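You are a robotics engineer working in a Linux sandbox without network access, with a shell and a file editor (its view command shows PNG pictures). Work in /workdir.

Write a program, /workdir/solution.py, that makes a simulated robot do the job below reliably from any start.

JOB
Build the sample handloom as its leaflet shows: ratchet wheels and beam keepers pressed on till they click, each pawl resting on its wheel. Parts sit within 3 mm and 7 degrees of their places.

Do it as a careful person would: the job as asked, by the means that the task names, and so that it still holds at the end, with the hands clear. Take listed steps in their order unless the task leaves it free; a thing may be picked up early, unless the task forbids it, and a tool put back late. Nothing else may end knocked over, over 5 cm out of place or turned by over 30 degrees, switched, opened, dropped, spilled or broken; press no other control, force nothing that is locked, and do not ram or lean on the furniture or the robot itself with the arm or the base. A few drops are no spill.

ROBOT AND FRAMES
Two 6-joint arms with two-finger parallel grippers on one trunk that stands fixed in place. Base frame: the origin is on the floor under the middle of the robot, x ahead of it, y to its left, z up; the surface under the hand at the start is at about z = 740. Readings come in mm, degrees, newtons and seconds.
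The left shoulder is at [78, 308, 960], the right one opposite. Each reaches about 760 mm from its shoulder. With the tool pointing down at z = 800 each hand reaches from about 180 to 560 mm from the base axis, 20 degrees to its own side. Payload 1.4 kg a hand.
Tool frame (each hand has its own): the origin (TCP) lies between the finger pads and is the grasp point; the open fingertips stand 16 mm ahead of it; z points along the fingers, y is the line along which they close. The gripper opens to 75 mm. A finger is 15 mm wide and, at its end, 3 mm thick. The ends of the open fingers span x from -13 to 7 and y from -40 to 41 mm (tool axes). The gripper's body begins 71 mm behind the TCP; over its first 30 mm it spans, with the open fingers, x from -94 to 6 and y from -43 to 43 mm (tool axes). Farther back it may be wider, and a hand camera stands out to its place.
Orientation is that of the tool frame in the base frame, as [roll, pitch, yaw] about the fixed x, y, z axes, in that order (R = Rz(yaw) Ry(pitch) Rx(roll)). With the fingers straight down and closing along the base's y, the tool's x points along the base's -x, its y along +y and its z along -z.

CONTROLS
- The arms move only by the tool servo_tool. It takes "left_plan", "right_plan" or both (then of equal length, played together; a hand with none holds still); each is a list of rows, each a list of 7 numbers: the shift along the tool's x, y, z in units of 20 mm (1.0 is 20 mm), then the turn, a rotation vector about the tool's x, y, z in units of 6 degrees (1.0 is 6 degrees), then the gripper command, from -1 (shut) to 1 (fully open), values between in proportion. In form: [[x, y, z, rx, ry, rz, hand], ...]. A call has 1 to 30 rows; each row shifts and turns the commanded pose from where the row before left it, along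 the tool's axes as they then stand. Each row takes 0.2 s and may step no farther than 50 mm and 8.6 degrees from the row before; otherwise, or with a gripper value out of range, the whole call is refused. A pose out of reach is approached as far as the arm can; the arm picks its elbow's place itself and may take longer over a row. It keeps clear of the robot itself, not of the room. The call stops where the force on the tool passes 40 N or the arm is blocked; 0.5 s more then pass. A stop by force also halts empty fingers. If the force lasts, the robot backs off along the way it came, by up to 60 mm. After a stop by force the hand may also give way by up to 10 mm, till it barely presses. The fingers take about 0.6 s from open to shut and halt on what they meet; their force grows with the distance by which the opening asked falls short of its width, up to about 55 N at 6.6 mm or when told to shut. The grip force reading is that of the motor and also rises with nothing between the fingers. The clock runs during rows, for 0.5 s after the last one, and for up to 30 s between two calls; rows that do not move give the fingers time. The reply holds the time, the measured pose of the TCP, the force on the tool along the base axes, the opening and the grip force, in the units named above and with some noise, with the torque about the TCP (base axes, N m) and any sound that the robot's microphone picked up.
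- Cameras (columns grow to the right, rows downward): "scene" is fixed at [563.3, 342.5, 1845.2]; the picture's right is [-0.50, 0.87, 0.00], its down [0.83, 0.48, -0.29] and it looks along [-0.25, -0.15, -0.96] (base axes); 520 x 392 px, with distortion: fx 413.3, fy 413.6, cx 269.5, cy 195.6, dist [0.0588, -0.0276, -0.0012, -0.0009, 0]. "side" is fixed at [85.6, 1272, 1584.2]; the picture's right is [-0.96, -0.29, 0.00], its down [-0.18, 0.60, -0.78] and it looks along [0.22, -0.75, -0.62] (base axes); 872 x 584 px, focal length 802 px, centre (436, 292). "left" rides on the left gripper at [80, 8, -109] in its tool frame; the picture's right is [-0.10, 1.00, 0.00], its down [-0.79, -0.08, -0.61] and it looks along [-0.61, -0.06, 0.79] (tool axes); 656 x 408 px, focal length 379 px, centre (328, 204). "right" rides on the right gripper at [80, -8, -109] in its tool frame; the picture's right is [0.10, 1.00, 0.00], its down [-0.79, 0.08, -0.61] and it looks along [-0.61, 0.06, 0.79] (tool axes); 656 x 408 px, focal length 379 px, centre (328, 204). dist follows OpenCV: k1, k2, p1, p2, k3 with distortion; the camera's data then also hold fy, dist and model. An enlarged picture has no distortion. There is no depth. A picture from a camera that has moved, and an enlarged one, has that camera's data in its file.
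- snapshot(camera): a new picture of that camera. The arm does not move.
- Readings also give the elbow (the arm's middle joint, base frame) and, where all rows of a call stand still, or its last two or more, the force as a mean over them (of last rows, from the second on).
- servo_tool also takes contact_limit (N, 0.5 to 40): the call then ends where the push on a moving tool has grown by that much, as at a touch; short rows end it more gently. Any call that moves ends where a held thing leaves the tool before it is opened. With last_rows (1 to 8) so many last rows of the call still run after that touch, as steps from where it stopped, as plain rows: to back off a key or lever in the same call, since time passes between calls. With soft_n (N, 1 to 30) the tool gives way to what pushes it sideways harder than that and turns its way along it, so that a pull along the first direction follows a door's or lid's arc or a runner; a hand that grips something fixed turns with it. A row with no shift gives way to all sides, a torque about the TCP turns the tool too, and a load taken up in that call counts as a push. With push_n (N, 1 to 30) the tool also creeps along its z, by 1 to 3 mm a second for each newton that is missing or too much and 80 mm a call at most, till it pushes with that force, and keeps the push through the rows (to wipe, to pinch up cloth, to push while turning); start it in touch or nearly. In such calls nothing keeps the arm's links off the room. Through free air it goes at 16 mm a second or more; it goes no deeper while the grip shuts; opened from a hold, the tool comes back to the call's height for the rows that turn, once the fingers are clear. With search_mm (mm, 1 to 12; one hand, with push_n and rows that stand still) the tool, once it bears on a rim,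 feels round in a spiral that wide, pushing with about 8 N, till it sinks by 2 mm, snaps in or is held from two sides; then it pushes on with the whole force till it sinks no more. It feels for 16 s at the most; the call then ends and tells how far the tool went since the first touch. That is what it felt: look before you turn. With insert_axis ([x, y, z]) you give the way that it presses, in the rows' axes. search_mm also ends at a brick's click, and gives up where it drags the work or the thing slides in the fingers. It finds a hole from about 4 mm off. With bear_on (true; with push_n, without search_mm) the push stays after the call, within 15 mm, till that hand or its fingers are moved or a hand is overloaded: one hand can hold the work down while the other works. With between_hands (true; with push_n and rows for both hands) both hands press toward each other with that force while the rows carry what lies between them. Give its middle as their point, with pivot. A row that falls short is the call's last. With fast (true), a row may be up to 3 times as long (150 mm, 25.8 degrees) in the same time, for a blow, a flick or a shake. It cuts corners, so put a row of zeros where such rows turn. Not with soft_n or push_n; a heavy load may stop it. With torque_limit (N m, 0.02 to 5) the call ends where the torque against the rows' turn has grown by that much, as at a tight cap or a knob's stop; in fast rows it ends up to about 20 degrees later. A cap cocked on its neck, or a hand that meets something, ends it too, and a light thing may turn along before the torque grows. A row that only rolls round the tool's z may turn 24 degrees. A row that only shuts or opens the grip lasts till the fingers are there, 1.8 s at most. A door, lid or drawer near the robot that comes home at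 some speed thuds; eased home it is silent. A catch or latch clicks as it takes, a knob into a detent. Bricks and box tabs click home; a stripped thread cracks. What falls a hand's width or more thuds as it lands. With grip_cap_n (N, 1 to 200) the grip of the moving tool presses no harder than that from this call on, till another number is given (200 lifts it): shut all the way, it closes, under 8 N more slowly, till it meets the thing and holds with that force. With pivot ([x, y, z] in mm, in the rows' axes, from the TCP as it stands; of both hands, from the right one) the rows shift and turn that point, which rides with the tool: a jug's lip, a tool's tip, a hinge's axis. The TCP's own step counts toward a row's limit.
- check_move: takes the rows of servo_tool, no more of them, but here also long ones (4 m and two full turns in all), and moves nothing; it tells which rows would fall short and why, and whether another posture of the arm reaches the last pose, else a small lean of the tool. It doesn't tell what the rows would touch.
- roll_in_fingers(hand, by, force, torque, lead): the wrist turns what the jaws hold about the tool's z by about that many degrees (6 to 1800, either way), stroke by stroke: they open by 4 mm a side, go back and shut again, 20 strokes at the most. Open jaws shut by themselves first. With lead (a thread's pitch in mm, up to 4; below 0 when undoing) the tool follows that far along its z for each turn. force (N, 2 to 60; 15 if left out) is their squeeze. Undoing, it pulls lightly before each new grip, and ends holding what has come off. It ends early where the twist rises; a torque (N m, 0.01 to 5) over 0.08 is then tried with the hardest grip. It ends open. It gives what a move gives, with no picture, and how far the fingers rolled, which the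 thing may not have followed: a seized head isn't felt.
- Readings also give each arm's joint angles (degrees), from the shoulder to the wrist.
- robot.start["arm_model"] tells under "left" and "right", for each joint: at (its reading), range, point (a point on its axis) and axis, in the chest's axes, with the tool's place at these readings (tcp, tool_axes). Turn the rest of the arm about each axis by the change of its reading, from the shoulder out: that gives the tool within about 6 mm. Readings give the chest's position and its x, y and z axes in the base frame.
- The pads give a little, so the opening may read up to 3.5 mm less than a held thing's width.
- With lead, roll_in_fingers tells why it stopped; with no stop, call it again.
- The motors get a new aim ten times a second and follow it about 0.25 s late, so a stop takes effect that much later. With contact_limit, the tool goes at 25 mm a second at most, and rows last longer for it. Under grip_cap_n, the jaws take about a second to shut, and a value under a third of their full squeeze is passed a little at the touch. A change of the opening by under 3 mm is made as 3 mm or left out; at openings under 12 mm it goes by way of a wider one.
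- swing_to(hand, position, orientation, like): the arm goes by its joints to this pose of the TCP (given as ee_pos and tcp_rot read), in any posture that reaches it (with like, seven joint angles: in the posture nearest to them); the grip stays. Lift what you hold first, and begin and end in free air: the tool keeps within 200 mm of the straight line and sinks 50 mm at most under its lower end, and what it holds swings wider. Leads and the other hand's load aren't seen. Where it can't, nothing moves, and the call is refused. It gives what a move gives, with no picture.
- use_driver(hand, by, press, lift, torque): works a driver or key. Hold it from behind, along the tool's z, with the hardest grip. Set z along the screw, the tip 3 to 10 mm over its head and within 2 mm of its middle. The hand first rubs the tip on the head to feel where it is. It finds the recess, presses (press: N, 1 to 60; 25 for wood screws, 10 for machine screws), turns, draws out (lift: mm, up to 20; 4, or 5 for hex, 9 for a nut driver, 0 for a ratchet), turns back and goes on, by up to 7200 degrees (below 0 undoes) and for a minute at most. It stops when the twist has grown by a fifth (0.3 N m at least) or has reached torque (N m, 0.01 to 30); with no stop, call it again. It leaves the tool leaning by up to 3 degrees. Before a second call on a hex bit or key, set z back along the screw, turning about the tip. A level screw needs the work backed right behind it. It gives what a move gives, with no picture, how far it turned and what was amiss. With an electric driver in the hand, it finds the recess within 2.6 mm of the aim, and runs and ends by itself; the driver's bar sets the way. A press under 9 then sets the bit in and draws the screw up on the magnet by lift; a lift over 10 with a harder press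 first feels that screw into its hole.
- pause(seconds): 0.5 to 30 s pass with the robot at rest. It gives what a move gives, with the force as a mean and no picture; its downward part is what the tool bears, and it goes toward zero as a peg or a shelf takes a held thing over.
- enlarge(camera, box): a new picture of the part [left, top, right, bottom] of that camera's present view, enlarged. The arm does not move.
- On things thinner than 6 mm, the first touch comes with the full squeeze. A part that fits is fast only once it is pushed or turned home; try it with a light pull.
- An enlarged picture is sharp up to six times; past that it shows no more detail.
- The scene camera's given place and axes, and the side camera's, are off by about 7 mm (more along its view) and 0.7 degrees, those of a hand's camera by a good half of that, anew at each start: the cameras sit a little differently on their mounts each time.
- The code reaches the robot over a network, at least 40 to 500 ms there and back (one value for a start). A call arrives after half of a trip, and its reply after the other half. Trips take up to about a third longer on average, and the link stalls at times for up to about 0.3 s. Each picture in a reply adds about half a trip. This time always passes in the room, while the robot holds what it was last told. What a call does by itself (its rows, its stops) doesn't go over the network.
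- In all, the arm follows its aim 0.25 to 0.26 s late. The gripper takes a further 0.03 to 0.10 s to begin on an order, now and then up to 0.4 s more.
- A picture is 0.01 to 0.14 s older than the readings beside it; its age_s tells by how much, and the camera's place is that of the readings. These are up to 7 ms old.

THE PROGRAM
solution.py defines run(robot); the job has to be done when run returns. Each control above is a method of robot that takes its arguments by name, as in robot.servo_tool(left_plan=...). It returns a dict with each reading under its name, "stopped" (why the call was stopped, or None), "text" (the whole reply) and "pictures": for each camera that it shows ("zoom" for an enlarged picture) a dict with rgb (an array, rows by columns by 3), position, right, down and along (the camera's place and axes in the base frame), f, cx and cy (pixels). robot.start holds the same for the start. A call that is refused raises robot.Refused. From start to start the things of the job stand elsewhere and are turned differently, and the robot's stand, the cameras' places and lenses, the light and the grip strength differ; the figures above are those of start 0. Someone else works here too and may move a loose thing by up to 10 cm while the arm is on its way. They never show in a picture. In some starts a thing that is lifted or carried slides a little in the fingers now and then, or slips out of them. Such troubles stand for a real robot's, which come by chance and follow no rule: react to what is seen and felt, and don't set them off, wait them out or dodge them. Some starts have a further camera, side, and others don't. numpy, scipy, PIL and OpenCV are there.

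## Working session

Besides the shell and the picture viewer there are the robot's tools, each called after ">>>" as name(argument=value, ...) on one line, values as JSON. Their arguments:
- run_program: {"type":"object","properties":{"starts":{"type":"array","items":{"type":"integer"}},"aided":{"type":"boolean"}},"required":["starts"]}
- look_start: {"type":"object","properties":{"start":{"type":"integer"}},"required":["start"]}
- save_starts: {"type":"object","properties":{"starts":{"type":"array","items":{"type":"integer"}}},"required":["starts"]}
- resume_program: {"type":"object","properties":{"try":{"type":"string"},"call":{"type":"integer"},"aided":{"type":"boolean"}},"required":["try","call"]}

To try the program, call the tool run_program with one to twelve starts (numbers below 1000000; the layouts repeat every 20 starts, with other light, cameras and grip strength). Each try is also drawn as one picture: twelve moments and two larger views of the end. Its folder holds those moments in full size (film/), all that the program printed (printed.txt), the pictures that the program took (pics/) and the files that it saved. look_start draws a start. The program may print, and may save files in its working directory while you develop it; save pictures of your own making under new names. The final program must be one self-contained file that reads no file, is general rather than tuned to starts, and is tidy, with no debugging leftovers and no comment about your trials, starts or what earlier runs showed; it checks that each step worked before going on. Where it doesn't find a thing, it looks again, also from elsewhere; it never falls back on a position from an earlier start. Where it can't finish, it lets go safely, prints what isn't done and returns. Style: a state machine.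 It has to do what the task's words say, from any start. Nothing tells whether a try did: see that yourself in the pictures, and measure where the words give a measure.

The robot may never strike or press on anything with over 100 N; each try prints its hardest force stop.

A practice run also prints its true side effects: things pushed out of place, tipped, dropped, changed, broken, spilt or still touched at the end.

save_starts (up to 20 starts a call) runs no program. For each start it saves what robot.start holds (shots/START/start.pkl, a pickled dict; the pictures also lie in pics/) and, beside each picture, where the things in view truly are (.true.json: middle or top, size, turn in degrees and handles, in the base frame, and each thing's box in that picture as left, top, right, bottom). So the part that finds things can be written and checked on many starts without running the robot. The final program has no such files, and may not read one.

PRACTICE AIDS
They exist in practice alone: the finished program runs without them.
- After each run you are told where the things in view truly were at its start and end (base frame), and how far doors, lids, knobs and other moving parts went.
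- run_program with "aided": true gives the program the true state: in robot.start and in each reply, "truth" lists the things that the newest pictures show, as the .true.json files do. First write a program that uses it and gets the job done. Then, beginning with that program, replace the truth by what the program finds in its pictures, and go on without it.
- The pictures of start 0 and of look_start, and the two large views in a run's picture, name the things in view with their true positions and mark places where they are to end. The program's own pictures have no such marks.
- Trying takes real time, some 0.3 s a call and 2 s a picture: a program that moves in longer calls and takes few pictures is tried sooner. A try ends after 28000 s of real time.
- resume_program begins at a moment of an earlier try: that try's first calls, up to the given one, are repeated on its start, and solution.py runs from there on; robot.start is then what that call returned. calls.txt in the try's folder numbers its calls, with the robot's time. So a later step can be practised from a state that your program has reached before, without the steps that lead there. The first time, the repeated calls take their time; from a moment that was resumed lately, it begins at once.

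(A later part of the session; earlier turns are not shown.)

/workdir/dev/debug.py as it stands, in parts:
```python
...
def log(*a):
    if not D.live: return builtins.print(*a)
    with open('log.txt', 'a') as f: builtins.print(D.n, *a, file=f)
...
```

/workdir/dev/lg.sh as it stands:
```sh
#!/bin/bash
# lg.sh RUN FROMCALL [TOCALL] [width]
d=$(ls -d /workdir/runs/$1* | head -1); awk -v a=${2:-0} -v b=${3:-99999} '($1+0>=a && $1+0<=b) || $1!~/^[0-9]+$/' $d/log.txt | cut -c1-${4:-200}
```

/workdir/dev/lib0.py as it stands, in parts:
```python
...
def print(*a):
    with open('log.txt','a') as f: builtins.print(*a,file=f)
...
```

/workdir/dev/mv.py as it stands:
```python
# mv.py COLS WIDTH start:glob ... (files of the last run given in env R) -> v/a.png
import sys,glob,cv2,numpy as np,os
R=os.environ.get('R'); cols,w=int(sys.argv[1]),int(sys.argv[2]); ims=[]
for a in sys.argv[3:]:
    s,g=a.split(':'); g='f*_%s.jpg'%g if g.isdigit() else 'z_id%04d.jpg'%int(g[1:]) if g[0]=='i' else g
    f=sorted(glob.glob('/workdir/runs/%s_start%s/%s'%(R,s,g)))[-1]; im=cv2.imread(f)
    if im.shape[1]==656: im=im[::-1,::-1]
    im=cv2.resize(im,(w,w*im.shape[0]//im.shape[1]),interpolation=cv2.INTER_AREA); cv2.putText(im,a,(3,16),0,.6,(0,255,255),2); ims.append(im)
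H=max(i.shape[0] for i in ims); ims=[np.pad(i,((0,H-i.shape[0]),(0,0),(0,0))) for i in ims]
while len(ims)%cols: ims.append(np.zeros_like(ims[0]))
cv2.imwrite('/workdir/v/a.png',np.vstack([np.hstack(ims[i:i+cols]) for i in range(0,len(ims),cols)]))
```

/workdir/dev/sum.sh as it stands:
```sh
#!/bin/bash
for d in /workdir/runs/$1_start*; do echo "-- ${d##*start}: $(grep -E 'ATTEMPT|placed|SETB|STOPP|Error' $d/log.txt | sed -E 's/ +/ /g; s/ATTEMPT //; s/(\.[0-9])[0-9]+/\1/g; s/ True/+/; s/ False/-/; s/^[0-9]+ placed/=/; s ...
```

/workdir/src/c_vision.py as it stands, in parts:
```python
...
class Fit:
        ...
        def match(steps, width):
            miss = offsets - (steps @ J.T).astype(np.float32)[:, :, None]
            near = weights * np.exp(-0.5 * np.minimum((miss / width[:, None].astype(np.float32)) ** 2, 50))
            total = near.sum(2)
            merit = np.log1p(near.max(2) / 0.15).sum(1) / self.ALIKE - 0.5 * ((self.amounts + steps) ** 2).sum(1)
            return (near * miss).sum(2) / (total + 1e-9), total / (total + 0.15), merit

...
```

```bash
cd /workdir && grep -v TEXT runs/050_start78/log.txt | grep -vE '^[0-9]+ +(L|B[0-9]|C[0-9])' | tail -75 | cut -c1-200
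```

```text
756    placed 2.6 2.6
756    play pinn[-0.3  0.1  0. ] post[0. 0. 0.] rail[-0.2  0.6  0. ] rail[-0.5  1.   0. ] warp[0.2 2.7 0. ] whee[ 0.   0.5 -0. ] whee[0.1 2.  1.7]
756 == choose wheel clock 1099 real 992
756 == plan keeper clock 1099 real 992
756    PLAN keeper 0.7 [('left', 'place')]
756 == spot keeper clock 1099 real 993
760    fit 126  sc 50 cam [-0.3 -0.2 -1.8] 0.1 | keeper 0.34/76 [ 3.4 -0.4  0.1] 0.4 | fittings tray 0.77/151 [0.5 0.3 0. ] 0.0 0.1s
760    SETBACK the keeper is not where it was
760 == recover keeper clock 1113 real 999
764 == search keeper clock 1118 real 1001
767    fit 127  sc 186 cam [ 0.  0. -0.] 0.0 | fittings tray 0.85/266 [-0.5 -0.4  0. ] 0.0 | shuttle 0.74/138 [-0.5 -0.4  0. ] 0.0 | pawl 1.00/64  | pawl 1.00/60  | keeper 0.14/36  | keeper 0.94/35  |
768    fit 128  sc 410 cam [ 0.  0. -0.] 0.0 | base 0.82/257 [-0.7 -0.6  0. ] 0.1 | cloth beam 0.92/139 [-0.6 -0.6  0. ] 0.1 | warp beam 0.69/226  | wheel 0.73/22  | wheel 0.80/25  | plain side 0.87/1
769    fit 129  sc 119 cam [ 0.  0. -0.] 0.0 | frame tray 0.77/261 [-0.1 -0.3  0. ] 0.2 | heddle 0.95/151 [-0.3 -0.3  0. ] 0.2 0.1s
770    GUESSES (array([ 229.1, -126. ,  755. ]), ['0.80 [ 192.6 -127.7  758.8]'])
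774    fit 130  sc 44 cam [ 0.1 -0.4 -0.3] 0.3 | fittings tray 0.84/153 [-0.3  0.3  0. ] 0.1 0.1s
780    fit 131  sc 44 cam [ 0.1 -0.5 -0.4] 0.2 | fittings tray 0.83/158 [0.1 0.  0. ] 0.1 0.1s
781    ident 6s [(64, 131), (60, 141), (78, 112)]
781    EXAMINE ('0.50', 'from', array([ 229.1, -126. ,  767.1]), 'to', array([ 197.1, -134.5,  767.5]), 'up', [-0.62, -0.74, 0.27])
787    fit 132  sc 46 cam [ 0.4 -0.2 -0.1] 0.3 | fittings tray 0.88/157 [-0.4 -0.2  0. ] 0.1 0.1s
793    fit 133  sc 45 cam [ 1.1 -0.6  0.3] 0.3 | fittings tray 0.86/159 [-0.4  0.5  0. ] 0.1 0.1s
794    ident 7s [(102, 115), (103, 120), (97, 106)]
794    EXAMINE ('0.84', 'from', array([ 192.6, -127.7,  758.8]), 'to', array([ 192.7, -140.4,  755. ]), 'up', [0.17, 0.98, 0.0])
794 == plan keeper clock 1190 real 1049
794    PLAN keeper 23.0 [('left', 'pass'), ('right', 'place')]
794 == spot keeper clock 1190 real 1051
797    fit 134  sc 17 cam [ 1.2  0.2 -0.6] 0.0 | keeper 0.00/0 [-0.3 -0.5  0. ] 0.1 | fittings tray 0.91/55 [-0.1 -0.7  0. ] 0.1 0.1s
797    SETBACK the keeper is not where it was
797 == recover keeper clock 1204 real 1056
801 == search keeper clock 1209 real 1057
805    fit 135  sc 193 cam [ 0.  0. -0.] 0.0 | fittings tray 0.86/263 [0.9 0.2 0. ] 0.1 | shuttle 0.71/138 [1.  0.2 0. ] 0.1 | pawl 1.00/64  | pawl 0.98/60  | keeper 0.78/51  | keeper 0.97/35  | keepe
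806    fit 136  sc 411 cam [ 0.  0. -0.] 0.0 | base 0.84/257 [ 0. -0.  0.] 0.0 | cloth beam 0.94/139 [-0. -0.  0.] 0.0 | warp beam 0.69/226  | wheel 0.77/22  | wheel 0.80/25  | plain side 0.88/187  | 
807    fit 137  sc 118 cam [ 0.  0. -0.] 0.0 | frame tray 0.75/262 [ 0. -0.  0.] 0.0 | heddle 0.95/151 [ 0. -0.  0.] 0.0 0.1s
808    GUESSES (array([ 193.5, -138.4,  755. ]), ['0.79 [ 191.7 -127.1  758.8]'])
812    fit 138  sc 51 cam [ 0.1 -0.2  0.1] 0.3 | fittings tray 0.94/160 [-0.3  0.1  0. ] 0.1 0.1s
818    fit 139  sc 49 cam [ 0.7 -0.4 -0.2] 0.3 | fittings tray 0.87/161 [-0.5  0.1  0. ] 0.0 0.1s
819    ident 6s [(111, 115), (112, 119), (95, 108)]
819    EXAMINE ('0.79', 'from', array([ 193.6, -140.9,  755. ]), 'to', array([ 192.8, -140.4,  755.2]), 'up', [0.17, 0.98, 0.0])
819 == plan keeper clock 1243 real 1081
819    PLAN keeper 22.6 [('left', 'pass'), ('right', 'place')]
819 == spot keeper clock 1243 real 1083
822    fit 140  sc 19 cam [ 1.1  0.1 -0.5] 0.0 | keeper 0.00/0 [-0.4 -0.2  0. ] 0.1 | fittings tray 0.90/62 [-0.2 -0.3  0. ] 0.1 0.1s
822    SETBACK the keeper is not where it was
822 == recover keeper clock 1258 real 1088
826 == search keeper clock 1262 real 1089
829    fit 141  sc 192 cam [ 0.  0. -0.] 0.0 | fittings tray 0.83/263 [1.  0.1 0. ] 0.1 | shuttle 0.72/138 [1.  0.1 0. ] 0.1 | pawl 1.00/64  | pawl 1.00/60  | keeper 0.72/50  | keeper 0.97/35  | keepe
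830    fit 142  sc 411 cam [ 0.  0. -0.] 0.0 | base 0.83/257 [-0.  0.  0.] 0.0 | cloth beam 0.94/139 [0. 0. 0.] 0.0 | warp beam 0.68/226  | wheel 0.77/22  | wheel 0.76/25  | plain side 0.88/187  | pin
831    fit 143  sc 119 cam [ 0.  0. -0.] 0.0 | frame tray 0.77/262 [ 0. -0.  0.] 0.0 | heddle 0.94/151 [ 0. -0.  0.] 0.0 0.1s
832    GUESSES (array([ 193.6, -138.2,  755. ]), ['0.79 [ 192.5 -127.8  758.8]'])
836    fit 144  sc 52 cam [-0.3 -0.5  0.3] 0.2 | fittings tray 0.97/157 [0.2 0.3 0. ] 0.0 0.1s
842    fit 145  sc 49 cam [ 0.5 -0.7  0.1] 0.2 | fittings tray 0.93/160 [-0.7  0.2  0. ] 0.0 0.1s
843    ident 9s [(106, 115), (113, 121), (97, 107)]
843    EXAMINE ('0.70', 'from', array([ 193.6, -140.7,  755.2]), 'to', array([ 192.8, -140.6,  754.7]), 'up', [0.17, 0.99, 0.0])
843 == plan keeper clock 1296 real 1115
843    PLAN keeper 23.5 [('left', 'pass'), ('right', 'place')]
843 == spot keeper clock 1296 real 1116
846    fit 146  sc 17 cam [ 1.4  0.5 -0.7] 0.0 | keeper 0.00/0 [-0.9 -0.6  0. ] 0.1 | fittings tray 0.91/56 [-0.7 -0.8  0. ] 0.1 0.1s
846    SETBACK the keeper is not where it was
846 == recover keeper clock 1310 real 1122
850 == search keeper clock 1315 real 1123
853    fit 147  sc 194 cam [ 0.  0. -0.] 0.0 | fittings tray 0.86/263 [1.3 0.4 0. ] 0.1 | shuttle 0.71/138 [1.3 0.4 0. ] 0.1 | pawl 1.00/64  | pawl 1.00/60  | keeper 0.78/51  | keeper 0.97/35  | keepe
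854    fit 148  sc 411 cam [ 0.  0. -0.] 0.0 | base 0.81/257 [-0. -0.  0.] 0.0 | cloth beam 0.93/139 [-0. -0.  0.] 0.0 | warp beam 0.68/226  | wheel 0.77/22  | wheel 0.84/25  | plain side 0.88/187  | 
855    fit 149  sc 118 cam [ 0.  0. -0.] 0.0 | frame tray 0.76/262 [-0.  0.  0.] 0.0 | heddle 0.95/151 [-0.  0.  0.] 0.0 0.1s
856    GUESSES (array([ 193.2, -138.5,  755. ]), ['0.81 [ 190.9 -127.   758.8]'])
860    fit 150  sc 51 cam [-0.2 -0.1  0.1] 0.3 | fittings tray 0.94/159 [-0.1  0.   0. ] 0.1 0.1s
866    fit 151  sc 51 cam [ 0.7 -0.7  0.6] 0.3 | fittings tray 0.93/164 [-0.7  0.4  0. ] 0.1 0.1s
867    ident 5s [(109, 115), (109, 120), (99, 109)]
867    EXAMINE ('0.63', 'from', array([ 193.3, -141. ,  754.7]), 'to', array([ 192.9, -140.6,  754.8]), 'up', [0.17, 0.98, 0.0])
867 == plan keeper clock 1349 real 1147
867    PLAN keeper 24.7 [('left', 'pass'), ('right', 'place')]
867 == spot keeper clock 1349 real 1149
870    fit 152  sc 20 cam [ 0.8 -0.  -0.1] 0.1 | keeper 0.00/0 [-0.  -0.4  0. ] 0.0 | fittings tray 0.95/62 [-0.  -0.4  0. ] 0.0 0.1s
870    SETBACK the keeper is not where it was
870 == recover keeper clock 1363 real 1154
870 stopped on purpose
870 END clock 1363 real 1154
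```

```bash
cd /workdir && R=050 python3 dev/mv.py 2 656 78:797 78:794 78:793 78:846; grep -v TEXT runs/050_start79/log.txt | grep -vE '^[0-9]+ +(L|B[0-9]|C[0-9])' | grep -E "==|PLAN|EXAM|SETB|keeper 0.[0-9]+/[0-9]+ \[" | tail -48 | cut -c1-170
```

```text
1139 == plan keeper clock 1772 real 1559
1139    PLAN keeper 4.2 [('right', 'place')]
1139 == spot keeper clock 1772 real 1561
1143    fit 162  sc 50 cam [0.2 0.3 0.3] 0.3 | keeper 0.29/68 [-2.3 -0.1 -0. ] 0.6 | fittings tray 0.77/158 [ 0.  -0.5  0. ] 0.1 0.1s
1143    SETBACK the keeper is not where it was
1143 == recover keeper clock 1785 real 1567
1147 == search keeper clock 1791 real 1569
1159    EXAMINE ('-0.09', 'from', array([ 398.7, -287.7,  767. ]), 'to', array([ 401.7, -284.9,  750.9]), 'up', [0.29, -0.0, 0.96])
1169    EXAMINE ('0.28', 'from', array([ 263.2, -269.5,  779.8]), 'to', array([ 266.3, -267.7,  782.4]), 'up', [0.89, 0.16, 0.44])
1177    EXAMINE ('0.30', 'from', array([ 332. , -273.5,  778.5]), 'to', array([ 332.6, -275.7,  778.8]), 'up', [0.24, 0.08, -0.97])
1209    EXAMINE ('0.82', 'from', array([174.6, -51.4, 762.5]), 'to', array([168.1, -53.1, 751.5]), 'up', [-0.02, 1.0, 0.03])
1209 == plan keeper clock 1937 real 1718
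1209    PLAN keeper inf []
1209    PLAN keeper 24.6 [('right', 'pass'), ('left', 'place')]
1209 == spot keeper clock 1937 real 1721
1214    fit 174  sc 59 cam [ 0.2 -3.   2.1] 0.2 | keeper 0.70/20 [ 0.3 -0.5 -0. ] 1.9 | fittings tray 0.53/154 [-0.2  3.   0. ] 0.3 | base 0.82/61  | warp beam 0.88/16  |
1217    fit 175  sc 56 cam [0.3 0.1 0.3] 0.1 | keeper 0.93/15 [-0.3 -0.6  0. ] 0.1 | fittings tray 0.47/145 [ 0.2 -0.1  0. ] 0.1 | base 0.75/60  | warp beam 0.92/12  | wh
1217 == grasp keeper clock 1964 real 1731
1228 == weigh keeper clock 1978 real 1738
1229    fit 176  sc 38 cam [-0.7  1.2  0.7] 0.3 | fittings tray 0.30/94 [-0.3 -3.4  0. ] 0.1 | base 0.92/89 [ 1.1  1.6 -0. ] 0.2 | wheel 0.93/27  | keeper 0.00/0 [-0.7  2
1230    fit 177  sc 38 cam [0.1 0.1 0.1] 0.0 | fittings tray 0.35/95 [ 0.  -0.1  0. ] 0.0 | base 0.91/88 [-0.1  0.1 -0. ] 0.0 | wheel 0.93/27  | keeper 0.00/0 [ 0.  -0.  
1230 == put_back keeper clock 1978 real 1739
1230 == put_down keeper clock 1978 real 1739
1232    fit 178  sc 40 cam [-0.4 -1.4  3.1] 0.4 | fittings tray 0.31/93 [0.3 0.2 0. ] 0.0 | base 0.91/92 [ 0.2 -0.4 -0. ] 0.0 | warp beam 0.00/3  | wheel 0.96/28  | keepe
1241 == search keeper clock 1993 real 1747
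1257    EXAMINE ('0.79', 'from', array([168.7, -53.7, 751.5]), 'to', array([171.5, -54.8, 753.1]), 'up', [0.01, -1.0, 0.03])
1257 == plan keeper clock 2026 real 1773
1257    PLAN keeper 11.9 [('right', 'pass'), ('left', 'place')]
1257 == spot keeper clock 2026 real 1775
1262    fit 184  sc 59 cam [-0.4 -3.5  1.7] 0.2 | keeper 0.00/0 [-2.   0.2 -0. ] 0.3 | fittings tray 0.65/92 [-1.5  0.7  0. ] 0.3 | base 0.86/80  | warp beam 0.75/16  | w
1262    SETBACK the keeper is not where it was
1262 == recover keeper clock 2050 real 1782
1267 == search keeper clock 2058 real 1784
1283    EXAMINE ('0.78', 'from', array([170.3, -58. , 753.1]), 'to', array([171.3, -54.8, 752.7]), 'up', [0.01, -1.0, 0.02])
1283 == plan keeper clock 2091 real 1812
1283    PLAN keeper 23.8 [('right', 'pass'), ('left', 'place')]
1283 == spot keeper clock 2091 real 1815
1288    fit 190  sc 96 cam [ 0.1 -0.5  2.2] 0.1 | keeper 0.00/0 [-0.5  0.6  0. ] 0.0 | fittings tray 0.44/114 [-0.4  0.7  0. ] 0.0 | base 0.69/131  | pinned side 1.00/3  
1288    SETBACK the keeper is not where it was
1288 == recover keeper clock 2116 real 1822
1292 == search keeper clock 2121 real 1824
1308    EXAMINE ('0.69', 'from', array([171.7, -54.2, 752.7]), 'to', array([171.2, -55. , 751.8]), 'up', [0.01, -1.0, 0.02])
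1308 == plan keeper clock 2154 real 1852
1308    PLAN keeper 13.1 [('right', 'pass'), ('left', 'place')]
1308 == spot keeper clock 2154 real 1855
1313    fit 196  sc 57 cam [-0.6 -3.1  2.1] 0.2 | keeper 0.00/0 [-2.1  0.  -0. ] 0.4 | fittings tray 0.64/97 [-1.4  0.9  0. ] 0.4 | base 0.86/79  | warp beam 0.75/16  | w
1313    SETBACK the keeper is not where it was
1313 == recover keeper clock 2179 real 1865Traceback (most recent call last):
  File "/workdir/dev/mv.py", line 6, in <module>
    f=sorted(glob.glob('/workdir/runs/%s_start%s/%s'%(R,s,g)))[-1]; im=cv2.imread(f)
      ~~~~~~~~~~~~~~~~~~~~~~~~~~~~~~~~~~~~~~~~~~~~~~~~~~~~~~~~^^^^
IndexError: list index out of range
```

View /workdir/v/a.png

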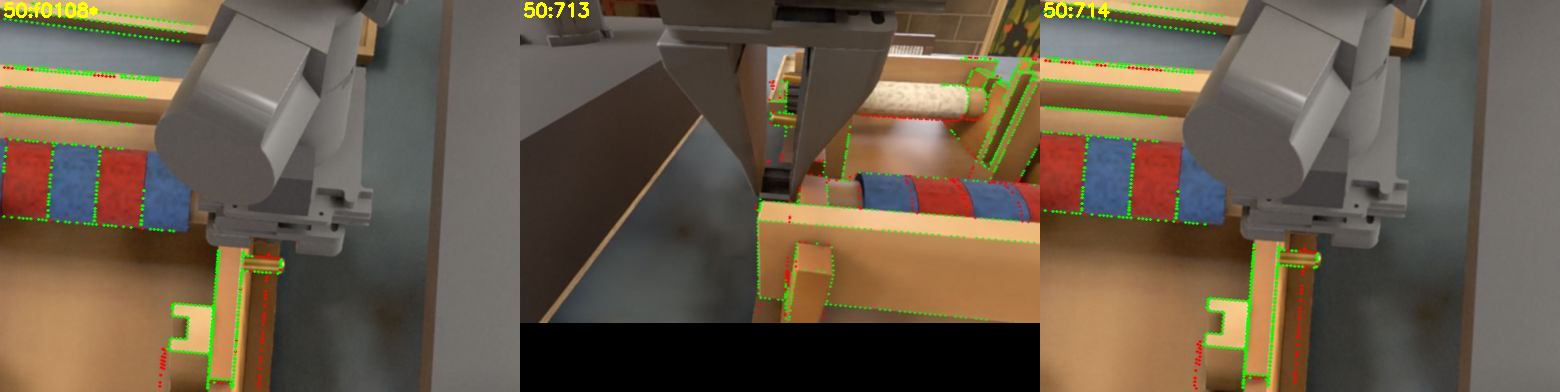

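```bash
cd /workdir && cat dev/mv.py; R=050 python3 dev/mv.py 3 520 78:797 78:846 78:i794 79:1217 79:1229 79:1262
```

```text
# mv.py COLS WIDTH start:glob ... (files of the last run given in env R) -> v/a.png
import sys,glob,cv2,numpy as np,os
R=os.environ.get('R'); cols,w=int(sys.argv[1]),int(sys.argv[2]); ims=[]
for a in sys.argv[3:]:
    s,g=a.split(':'); g='f*_%s.jpg'%g if g.isdigit() else 'z_id%04d.jpg'%int(g[1:]) if g[0]=='i' else g
    f=sorted(glob.glob('/workdir/runs/%s_start%s/%s'%(R,s,g)))[-1]; im=cv2.imread(f)
    if im.shape[1]==656: im=im[::-1,::-1]
    im=cv2.resize(im,(w,w*im.shape[0]//im.shape[1]),interpolation=cv2.INTER_AREA); cv2.putText(im,a,(3,16),0,.6,(0,255,255),2); ims.append(im)
H=max(i.shape[0] for i in ims); ims=[np.pad(i,((0,H-i.shape[0]),(0,0),(0,0))) for i in ims]
while len(ims)%cols: ims.append(np.zeros_like(ims[0]))
cv2.imwrite('/workdir/v/a.png',np.vstack([np.hstack(ims[i:i+cols]) for i in range(0,len(ims),cols)]))
```

View /workdir/v/a.png

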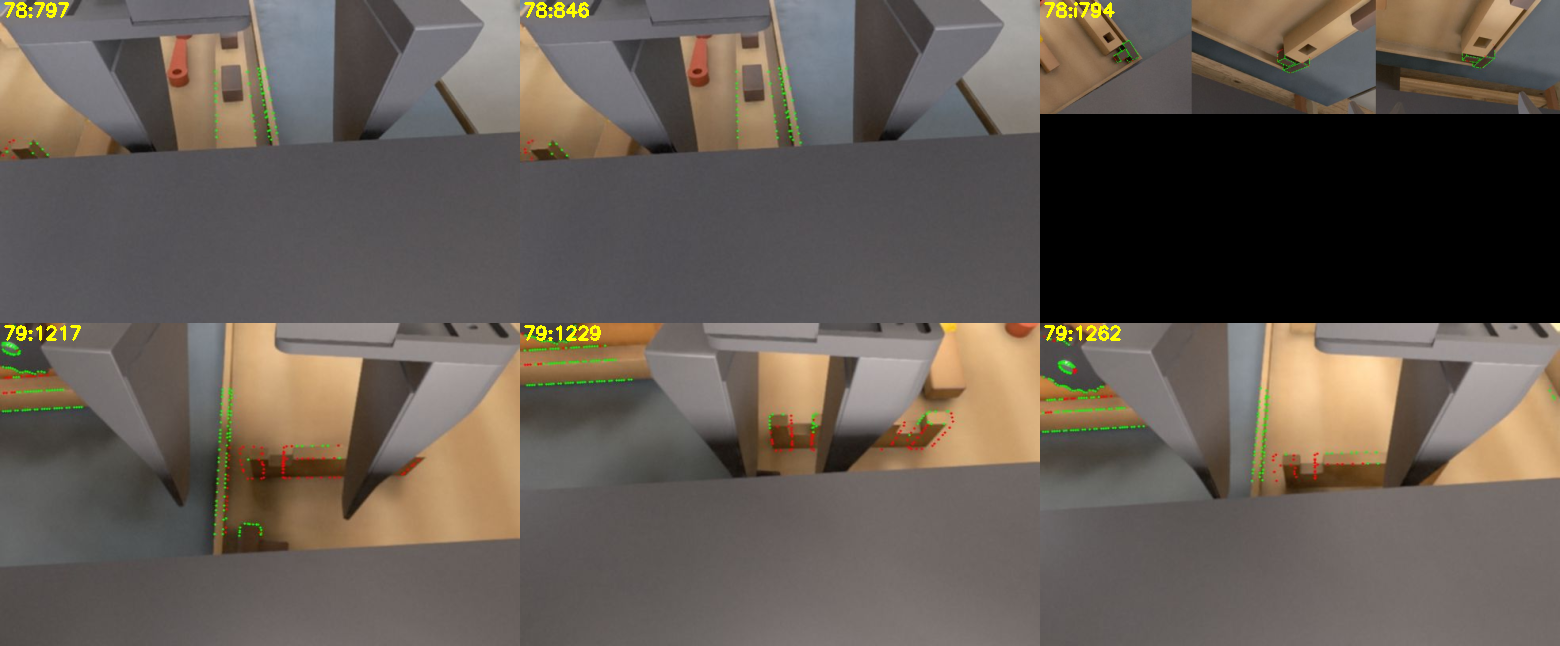

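```bash
cd /workdir && cat > dev/t.py <<'E'
import glob,re,collections,numpy as np
out=collections.defaultdict(list)
for f in glob.glob('/workdir/runs/0[45][0-9]_start*/log.txt'):
    if int(f.split('/')[3][:3])<47: continue
    st=None
    for l in open(f):
        m=re.match(r'\d+ == (\w+) (.*) clock',l)
        if m: st=m.groups(); continue
        if st and st[0] in('spot','weigh','offer','carry','put_down') and ' fit ' in l:
            ms=re.findall(r'\| %s ([\d.]+)/(\d+) \['%st[1],l)
            if ms:
                s,c=ms[0] if st[0]=='spot' else ms[-1]
                out[st].append((int(c),float(s),f.split('/')[3],l.split()[0]))
for k in sorted(out):
    v=sorted(out[k]); 
    if k[0] in('spot','weigh'): print(k,len(v),'counts',[x[0] for x in v[:7]],'med',v[len(v)//2][0],'low supports',sorted(x[1] for x in v)[:7])
E
python3 dev/t.py; bash dev/sum.sh 050 1500 | grep -E "^-- (77|72|74|60)"
```

```text
('spot', 'cloth beam') 70 counts [144, 149, 155, 155, 156, 156, 157] med 160 low supports [0.81, 0.82, 0.83, 0.83, 0.83, 0.84, 0.84]
('spot', 'heddle') 31 counts [113, 114, 116, 157, 162, 162, 162] med 163 low supports [0.94, 0.94, 0.95, 0.95, 0.95, 0.96, 0.96]
('spot', 'keeper') 335 counts [0, 0, 0, 0, 0, 0, 0] med 72 low supports [0.0, 0.0, 0.0, 0.0, 0.0, 0.0, 0.0]
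('spot', 'pawl') 151 counts [52, 71, 80, 81, 82, 83, 83] med 100 low supports [0.0, 0.83, 0.85, 0.86, 0.87, 0.87, 0.9]
('spot', 'pinned side') 78 counts [148, 155, 156, 157, 157, 157, 157] med 160 low supports [0.33, 0.5, 0.84, 0.84, 0.85, 0.85, 0.85]
('spot', 'plain side') 105 counts [98, 153, 154, 154, 154, 155, 155] med 158 low supports [0.57, 0.62, 0.7, 0.7, 0.72, 0.72, 0.73]
('spot', 'post') 141 counts [52, 52, 52, 56, 63, 64, 65] med 158 low supports [0.79, 0.79, 0.8, 0.82, 0.84, 0.84, 0.84]
('spot', 'rail') 118 counts [126, 128, 130, 130, 132, 135, 140] med 160 low supports [0.82, 0.83, 0.84, 0.88, 0.9, 0.91, 0.91]
('spot', 'shuttle') 62 counts [107, 117, 117, 119, 121, 129, 131] med 144 low supports [0.32, 0.34, 0.59, 0.74, 0.76, 0.79, 0.82]
('spot', 'warp beam') 70 counts [155, 156, 157, 157, 157, 157, 157] med 160 low supports [0.83, 0.83, 0.83, 0.84, 0.85, 0.85, 0.85]
('spot', 'wheel') 200 counts [44, 47, 47, 48, 50, 51, 52] med 122 low supports [0.34, 0.78, 0.78, 0.78, 0.79, 0.79, 0.79]
('weigh', 'cloth beam') 44 counts [68, 69, 77, 79, 80, 81, 83] med 110 low supports [0.86, 0.86, 0.87, 0.87, 0.87, 0.89, 0.89]
('weigh', 'heddle') 25 counts [93, 105, 143, 145, 157, 157, 158] med 159 low supports [0.91, 0.92, 0.96, 0.96, 0.96, 0.96, 0.96]
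('weigh', 'keeper') 183 counts [0, 0, 29, 30, 34, 35, 36] med 59 low supports [0.0, 0.0, 0.53, 0.77, 0.84, 0.85, 0.85]
('weigh', 'pawl') 101 counts [46, 47, 47, 48, 49, 52, 53] med 91 low supports [0.67, 0.75, 0.77, 0.78, 0.79, 0.8, 0.81]
('weigh', 'pinned side') 38 counts [89, 108, 127, 128, 129, 130, 131] med 145 low supports [0.84, 0.85, 0.86, 0.87, 0.88, 0.89, 0.9]
('weigh', 'plain side') 48 counts [88, 113, 113, 116, 122, 123, 124] med 146 low supports [0.72, 0.72, 0.77, 0.77, 0.78, 0.8, 0.81]
('weigh', 'post') 91 counts [63, 67, 88, 88, 103, 103, 104] med 158 low supports [0.79, 0.82, 0.82, 0.83, 0.84, 0.84, 0.84]
('weigh', 'rail') 70 counts [69, 70, 72, 81, 83, 84, 86] med 96 low supports [0.83, 0.86, 0.88, 0.89, 0.9, 0.9, 0.91]
('weigh', 'shuttle') 29 counts [79, 80, 81, 87, 87, 90, 90] med 102 low supports [0.8, 0.81, 0.87, 0.88, 0.88, 0.89, 0.89]
('weigh', 'warp beam') 40 counts [122, 128, 144, 147, 147, 147, 147] med 157 low supports [0.83, 0.84, 0.85, 0.85, 0.85, 0.86, 0.86]
('weigh', 'wheel') 139 counts [40, 40, 40, 41, 41, 41, 41] med 64 low supports [0.59, 0.64, 0.71, 0.75, 0.76, 0.76, 0.77]
-- 60: 90 plain-;128 plain+= 0.9 0.5;214 pinned+= 0.7 0.4;278 post+= 0.4 0.7;355 post+= 0.8 0.4;407 rail+= 1.1 1.2;509 rail-;545 rail+= 1.1 0.9;600 cloth+= 0.7 0.2;659 warp+= 1.5 0.2;728 wheel+= 0.6 2.5;829 wheel+= 1.2 2.5;858 SETBACK the keeper is not where it was;956 keeper+= 0.3 0.6;1041 keeper-;1081 keeper+= 1.9 2.2;1133 SETBACK the keeper is not where it was;1214 keeper+= 0.6 1.2;1304 keeper+= 0.2 0.6;1398 pawl-;1420 pawl-;1448 pawl+= 0.9 2.7;1522 pawl+= 0.4 2.6;1589 heddle+= 1.4 0.1;1599 SETBACK the shuttle is not where it was;1616 SETBACK there is no way to bring the shuttle to its place;1681 shuttle+= 1.3 1.5;
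-- 72: 84 plain+= 2.0 0.3;138 pinned+= 0.5 0.2;195 post+= 0.6 0.3;253 post+= 0.5 0.2;311 rail+= 0.5 1.0;394 rail+= 1.2 0.5;443 cloth+= 1.9 0.8;495 warp+= 1.0 0.0;560 wheel+= 1.9 7.4;662 wheel+= 2.4 8.8;691 SETBACK the keeper is not where it was;847 keeper-;886 keeper-;903 keeper-;915 keeper-;928 keeper-;941 keeper-;953 keeper-;967 keeper-;969 SETBACK the keeper does not go in;992 keeper-;1005 keeper-;1018 keeper-;1033 keeper-;1048 keeper-;1060 keeper-;1136 keeper-;1147 keeper-;1149 SETBACK the keeper does not go in;1171 keeper-;1182 keeper-;1194 keeper-;1206 keeper-;1217 keeper-;1229 keeper-;1240 keeper-;1286 keeper-;1288 SETBACK the keeper does not go in;1328 keeper+= 0.4 0.9;1405 keeper+= 0.7 1.3;1477 keeper+= 1.1 1.3;1581 keeper+= 0.4 0.3;1686 pawl+= 1.1 2.3;1756 pawl+= 0.9 2.7;1824 heddle+= 1.1 0.4;1878 shuttle+= 1.5 0.5;
-- 74: 137 plain+= 0.3 0.3;147 SETBACK the pinned is not where it was;216 pinned+= 0.5 0.3;289 post+= 0.8 1.5;351 post+= 0.4 0.4;406 rail+= 0.9 1.1;475 rail+= 0.7 0.7;527 cloth+= 2.2 0.6;582 warp+= 1.6 0.1;650 wheel+= 2.0 4.6;751 wheel+= 2.4 6.2;841 keeper-;868 keeper+= 2.2 1.5;904 SETBACK the keeper is not where it was;1061 keeper+= 0.7 0.7;1166 keeper+= 0.4 0.9;1269 keeper+= 0.7 0.2;1369 pawl+= 0.7 1.8;1433 SETBACK the pawl is not in the fingers as it was;1476 pawl+= 0.9 2.6;1544 heddle+= 1.4 0.2;1592 shuttle+= 0.2 1.5;
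-- 77: 154 plain+= 0.4 0.2;226 pinned+= 1.4 0.2;295 post+= 0.3 0.2;348 post+= 1.4 0.4;416 rail+= 1.9 0.2;473 rail+= 1.0 0.1;606 cloth-;731 cloth-;831 cloth-;953 cloth-;1071 cloth-;1190 cloth-;1293 cloth-;1411 cloth-;1413 SETBACK the cloth does not go in;1543 cloth-;1662 cloth-;1781 cloth-;1896 cloth-;2004 cloth-;2118 cloth-;2225 cloth-;2341 cloth-;2343 SETBACK the cloth does not go in;2364 STOPPED stopped in row 1 (left hand): the force on the tool passed its limit at 40 N ;2364 SETBACK the left arm was stopped: stopped in row 1 (left hand): the force on the tool;2512 cloth-;2625 cloth-;2732 cloth-;2849 cloth-;2961 cloth-;3059 cloth-;3186 cloth+= 0.4 0.5;3242 warp+= 0.9 0.4;3312 wheel+= 1.5 1.1;3404 wheel+= 1.7 3.1;3497 keeper+= 0.3 0.7;3535 SETBACK the keeper is not where it was;3727 keeper-;3752 keeper+= 0.9 0.7;3887 keeper+= 1.1 2.5;3973 keeper+= 0.6 1.1;4075 pawl+= 2.3 3.0;4148 pawl+= 1.2 2.4;4212 heddle+= 1.0 0.4;4266 shuttle+= 1.7 1.6;
```

```bash
cd /workdir && bash dev/lg.sh 050_start77 480 612 210 | grep -v TEXT | awk 'NR<=22 || NR%3==0' | cut -c1-330 | head -70
```

```text
484    fit 75  sc 180 cam [0.3 2.2 0.8] 0.8 | cloth beam 0.89/157 [-2.2 -3.7 -0.5] 1.2 | fittings tray 0.82/159 [-0.8 -0.4  0. ] 0.2 | base 0.97/105  | plain side 0.97/119  | rail 1.00/117  0.3s
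487    fit 76  sc 168 cam [ 0.1  0.2 -0.1] 0.1 | cloth beam 0.85/155 [-0.9  0.5 -0.4] 0.4 | fittings tray 0.71/161 [-0.1 -0.1  0. ] 0.0 | base 0.98/105  | plain side 0.96/112  | rail 0.96/110  0.3s
487 == grasp cloth beam clock 727 real 705
494 == weigh cloth beam clock 738 real 710
495    fit 77  sc 145 cam [ 1.4 -0.4 -2.1] 0.6 | fittings tray 0.68/41 [-0.6 -0.2  0. ] 0.2 | base 0.96/106 [0.3 0.6 0. ] 0.1 | plain side 0.97/122  | rail 0.99/117  | cloth beam 0.95/110 [ 5.5 -0.8  1.4] 1.2 0
495 == plan cloth beam clock 738 real 711
495    PLAN cloth beam 15.7 [('left', 'place')]
495 == carry cloth beam clock 738 real 713
498    fit 78  sc 233 cam [-0.5  0.5  0.1] 0.3 | fittings tray 0.79/161 [2.2 0.8 0. ] 0.1 | base 0.97/72 [ 0.  -0.5  0. ] 0.2 | pinned side 0.95/88  | post 1.00/166  | rail 0.96/134  | cloth beam 0.98/109 [-0.9
499 == insert cloth beam clock 756 real 723
503    fit 79  sc 584 cam [0.1 0.9 0.1] 0.3 | fittings tray 0.77/233 [-0.7  0.4  0. ] 0.0 | base 0.84/141 [-0.1  0.9  0. ] 0.2 | frame tray 0.81/58  | plain side 0.81/294  | pinned side 0.91/309  | post 0.90/11
503     measure shift [ 1.4  0.  -0.4] at [ 0.3  0.4 52.1] tilt [-1.1 -0.5  0. ] F [-3.1 -6.5 -1.6] 
505     hover [-1 -1] at [ 0.4 -0.7 50.7] tilt [-0.3 -0.3  0.1] F [ 1.2  4.3 -2.4] 
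506       L at [-0.2 -1.1 46.9] tilt [-0.3 -0.3  0.1] F [-0.1 -1.2 -0.2] 
507       L at [ 0.1 -0.2 44.5] tilt [-0.3 -0.3  0.1] F [ 0.5 -0.6  0. ] 
508       L at [ 0.2 -0.1 42. ] tilt [-0.3 -0.3  0.1] F [-0.3  0.1 -0.5] 
509       L at [ 0.2  0.1 39.5] tilt [-0.3 -0.3  0.1] F [0.4 0.5 0.6] 
510       L at [ 0.5  0.4 36.4] tilt [-0.2 -0.3  0.1] F [ 3.2  6.4 -0.2] 
511       L at [-0.1  0.1 35.2] tilt [-0.3 -0.3  0. ] F [ 0.2 -0.2 -0.9] 
512       L at [ 0.1  0.  32.1] tilt [-0.2 -0.3  0. ] F [-0.1 -0.  -0.2] 
513       L at [-0.2 -0.1 29.6] tilt [-0.3 -0.3  0. ] F [-0.3 -0.1  0.2] 
514       L at [-0.1  0.2 26.9] tilt [-0.2 -0.3  0. ] F [ 0.8  0.7 -1.1] 
516       L at [-0.1  0.1 21.6] tilt [-0.2 -0.2  0. ] F [-0.5  0.9  0.1] 
519       L at [ 0.1 -0.2 10. ] tilt [-0.3 -0.2  0.1] F [ 0.  -0.6  2.2] 
522       B8 at [ 1.  -1.1  8.6] tilt [-0.4 -0.5  0. ] F [0.2 3.8 6.8] 
525       L at [ 0.1 -0.6 30. ] tilt [ 0.3  0.  -0.1] F [-1.4 -1.7 -0.1] 
528       L at [-0.4  0.  27.3] tilt [ 0.2  0.2 -0.1] F [-0.4 -2.  -0.2] 
531       L at [-0.6 -0.  19.6] tilt [-0.2  0.6 -0.1] F [-1.   0.1  0.3] 
534       B8 at [-0.7 -1.6  8.8] tilt [-0.3 -0.3 -0.1] F [1.  5.3 5.5] 
537       L at [ 2.3 -0.3 30.3] tilt [ 0.8 -0.2 -0.2] F [-1.4 -1.4 -3.4] 
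540       L at [ 0.4 -0.2 29.6] tilt [ 0.7 -0.2 -0.2] F [ 0.  -1.7 -1.1] 
543       L at [-0.4 -0.2 27.2] tilt [ 0.5 -0.2 -0.2] F [0.1 0.6 0.5] 
546       L at [ 0.  -0.2 12.4] tilt [ 0.3 -0.2 -0.2] F [ 0.7  0.6 -0.2] 
549       B8 at [ 2.4 -1.6  8.9] tilt [-0.1 -0.8 -0.2] F [-0.6  2.6  6.5] 
552       L at [-1.3 -0.5 31.6] tilt [ 0.8 -0.4 -0.2] F [-1.5 -1.6 -1.7] 
555       L at [-0.7 -0.7 29.9] tilt [ 0.5 -0.1 -0.2] F [-0.8 -3.4 -0.9] 
558       L at [-1.9 -0.1 23.4] tilt [ 0.   0.8 -0.2] F [-1.   0.4 -0.4] 
561       L at [-2.5 -1.3 11.4] tilt [ 0.3  0.3 -0.2] F [-2.6 -4.5  1.1] 
564       B8 at [-1.9 -1.9  9.4] tilt [ 0.1 -0.6 -0.2] F [-0.1  3.5  6. ] 
567       L at [ 0.6 -0.2 30.4] tilt [ 0.8 -0.2 -0.3] F [ 0.4 -1.1 -0.4] 
570       L at [ 0.3  0.4 28.5] tilt [ 0.7 -0.4 -0.3] F [ 2.2  4.2 -0.2] 
573       L at [ 2.3 -0.3 20.1] tilt [ 0.5 -0.3 -0.1] F [1.5 2.5 0.1] 
576       B8 at [ 3.7 -1.5  9.7] tilt [ 0.2 -0.9 -0.1] F [0.1 1.  5.2] 
579       L at [ 0.3 -0.6 30.2] tilt [ 0.9 -0.2 -0.2] F [-0.7  0.6 -3.3] 
582       L at [-0.  -0.5 29.4] tilt [ 0.6 -0.1 -0.3] F [-0.8 -1.  -2. ] 
585       L at [-0.2 -0.1 24.3] tilt [ 0.3  0.  -0.3] F [-1.3 -1.  -0.5] 
588       L at [ 0.2 -0.5 13.3] tilt [ 0.2  0.2 -0.2] F [-0.9  0.8  0.2] 
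591       B8 at [ 0.5 -2.3  9. ] tilt [ 0.1 -0.2 -0.3] F [0.3 5.  6.2] 
594       L at [ 0.2 -1.  31.2] tilt [ 1.  -0.1 -0.3] F [-0.1 -1.2 -1.9] 
597       L at [ 0.1  0.1 28.8] tilt [ 0.8 -0.1 -0.2] F [ 0.6  0.7 -0.6] 
600       L at [ 0.4 -0.6 23.5] tilt [ 0.5  0.  -0.1] F [-1.1 -2.3  0.3] 
603       L at [-0.  -0.3 11.3] tilt [ 0.3  0.  -0.2] F [-0.6  0.5  1.8] 
606       B8 at [ 1.7 -2.4  8.7] tilt [-0.  -0.4 -0.1] F [-0.   3.9  5.7] 
608       L at [ 1.5 -3.3 46.4] tilt [ 0.6  0.  -0.2] F [-0.1  0.4 -2. ] 
```

```bash
cd /workdir && ls runs/050_start77/f*_5[0-3][0-9].jpg runs/050_start77/f*_49[0-9].jpg runs/050_start77/f*_31[0-9][0-9].jpg runs/050_start77/f*_30[6-9][0-9].jpg; bash dev/lg.sh 050_start77 2341 2400 240 | grep -v TEXT | head -30
```

```text
runs/050_start77/f0077_495.jpg
runs/050_start77/f0078_498.jpg
runs/050_start77/f0079_501.jpg
runs/050_start77/f0079_502.jpg
runs/050_start77/f0079_503.jpg
runs/050_start77/f0120_3064.jpg
runs/050_start77/f0120_3065.jpg
runs/050_start77/f0120_3066.jpg
runs/050_start77/f0121_3190.jpg
runs/050_start77/f0121_3191.jpg
runs/050_start77/f0121_3192.jpg
runs/050_start77/f0122_3196.jpg
2341       B8 at [ 1.4 -6.2  7.6] tilt [-1.6 -1.7  0.2] F [1.9 9.7 8.2] 
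2341     ATTEMPT cloth beam False
2342       B0 at [ 1.  -5.4  9.5] tilt [-1.2 -1.5  0.1] F [-0.1 -0.3  1.3] 
2343       L at [-0.1 -2.8 43.8] tilt [-0.3 -0.7  0.1] F [ 0.6  1.2 -2.3] 
2343    SETBACK the cloth beam does not go in
2343 == recover cloth beam clock 3248 real 2554
2349    fit 100  sc 261 cam [-0.  0.  0.] 0.0 | fittings tray 0.87/261 [ 0.3 -4.   0. ] 0.0 | warp beam 0.88/242 [ 0.3 -4.   0. ] 0.0 | shuttle 0.81/133  | wheel 0.76/62  | wheel 0.85/61  | pawl 0.97/61  | pawl 0.93/61  | keeper 0.79/34  | 
2350    fit 101  sc 235 cam [-0.  0.  0.] 0.0 | base 0.87/229 [-0.   0.5  0. ] 0.0 | plain side 0.88/189 [-0.   0.4  0. ] 0.0 | pinned side 0.93/161  | rail 0.81/154  | post 0.86/29  | post 0.93/30  0.4s
2351    fit 102  sc 119 cam [-0.  0.  0.] 0.0 | frame tray 0.78/264 [-0.5 -0.6  0. ] 0.3 | heddle 0.85/145 [-0.9 -0.6  0. ] 0.3 0.2s
2351 == weigh cloth beam clock 3254 real 2560
2352    fit 103  sc 220 cam [-0.1 -1.9  0.7] 0.2 | fittings tray 0.77/161 [-0.1  1.7  0. ] 0.1 | base 0.95/74 [-0.7 -2.3  0. ] 0.2 | pinned side 0.98/106  | post 1.00/162  | rail 0.75/125  | cloth beam 0.97/104 [-0.4 -2.3  1.5] 1.1 0.4s
2352 == plan cloth beam clock 3254 real 2561
2352    PLAN cloth beam inf []
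2352 == put_back cloth beam clock 3254 real 2564
2352 == put_down cloth beam clock 3254 real 2564
2356    fit 104  sc 140 cam [ 2.2  1.6 -0.6] 0.3 | fittings tray 0.76/41 [-1.8 -2.1  0. ] 0.2 | base 0.89/103 [0.8 2.1 0. ] 0.2 | plain side 0.96/107  | rail 1.00/104  | cloth beam 0.98/106 [ 2.6  1.  -0.6] 0.5 0.3s
2364    STOPPED stopped in row 1 (left hand): the force on the tool passed its limit at 40 N (the readings are from after the stop); the commanded pose is now the measured one
2364    SETBACK the left arm was stopped: stopped in row 1 (left hand): the force on the tool passed its limit at 40 N (the readings are from after the stop); the commanded pose is now the measured one
2364 == recover cloth beam clock 3285 real 2577
2370 == search cloth beam clock 3293 real 2580
2373    fit 105  sc 293 cam [-0.  0.  0.] 0.0 | fittings tray 0.87/263 [1.9 0.4 0. ] 0.1 | cloth beam 0.16/171 [1.8 0.4 0. ] 0.1 | warp beam 0.85/240  | shuttle 0.80/133  | wheel 0.74/62  | wheel 0.89/61  | pawl 1.00/62  | pawl 0.94/63  | k
2374    fit 106  sc 299 cam [-0.  0.  0.] 0.0 | base 0.92/262 [ 0.6 -0.1  0. ] 0.0 | plain side 0.80/250 [ 0.6 -0.1  0. ] 0.0 | pinned side 0.86/207  | rail 0.89/160  | rail 0.82/154  | post 1.00/29  | post 0.90/30  0.4s
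2375    fit 107  sc 121 cam [-0.  0.  0.] 0.0 | frame tray 0.79/267 [0.1 0.1 0. ] 0.0 | heddle 0.88/146 [0.1 0.1 0. ] 0.0 0.1s
2376    GUESSES (array([303.6,  29.5, 755. ]), ['0.77 [300.2  16.4 762.5]'])
2380    fit 108  sc 174 cam [ 0.5 -0.6 -0.9] 0.3 | fittings tray 0.74/163 [0.6 2.1 0. ] 0.1 | base 0.99/137 [-0.5 -1.9  0. ] 0.1 | frame tray 0.50/4  | plain side 0.97/160  | pinned side 1.00/14  | post 0.48/31  | rail 0.90/125  0.3s
2383    fit 109  sc 137 cam [ 0.8 -0.9  1.2] 0.8 | fittings tray 0.80/158 [ 0. -0.  0.] 0.0 | base 1.00/3 [-0.5 -0.2  0. ] 0.2 | plain side 0.95/148  | pinned side 0.67/3  | rail 0.98/157  0.2s
2384    ident 17s [(127, 135), (125, 141), (129, 141)]
2384    EXAMINE ('0.72', 'from', array([304.8,  29.6, 771.1]), 'to', array([299.9,  27.6, 788.7]), 'up', [0.01, -0.17, 0.98])
2384 == plan cloth beam clock 3319 real 2613
2384    PLAN cloth beam 7.1 [('left', 'place')]
```

```bash
cd /workdir && R=050 python3 dev/mv.py 3 620 77:495 77:501 77:502 77:503 77:3190 77:3191; ls runs/050_start77/film | head -20
```

```text
00_0s.png
01_147s.png
02_289s.png
03_675s.png
04_1037s.png
05_1570s.png
06_2138s.png
07_3066s.png
08_3579s.png
09_4400s.png
10_5134s.png
11_6198s.png
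```

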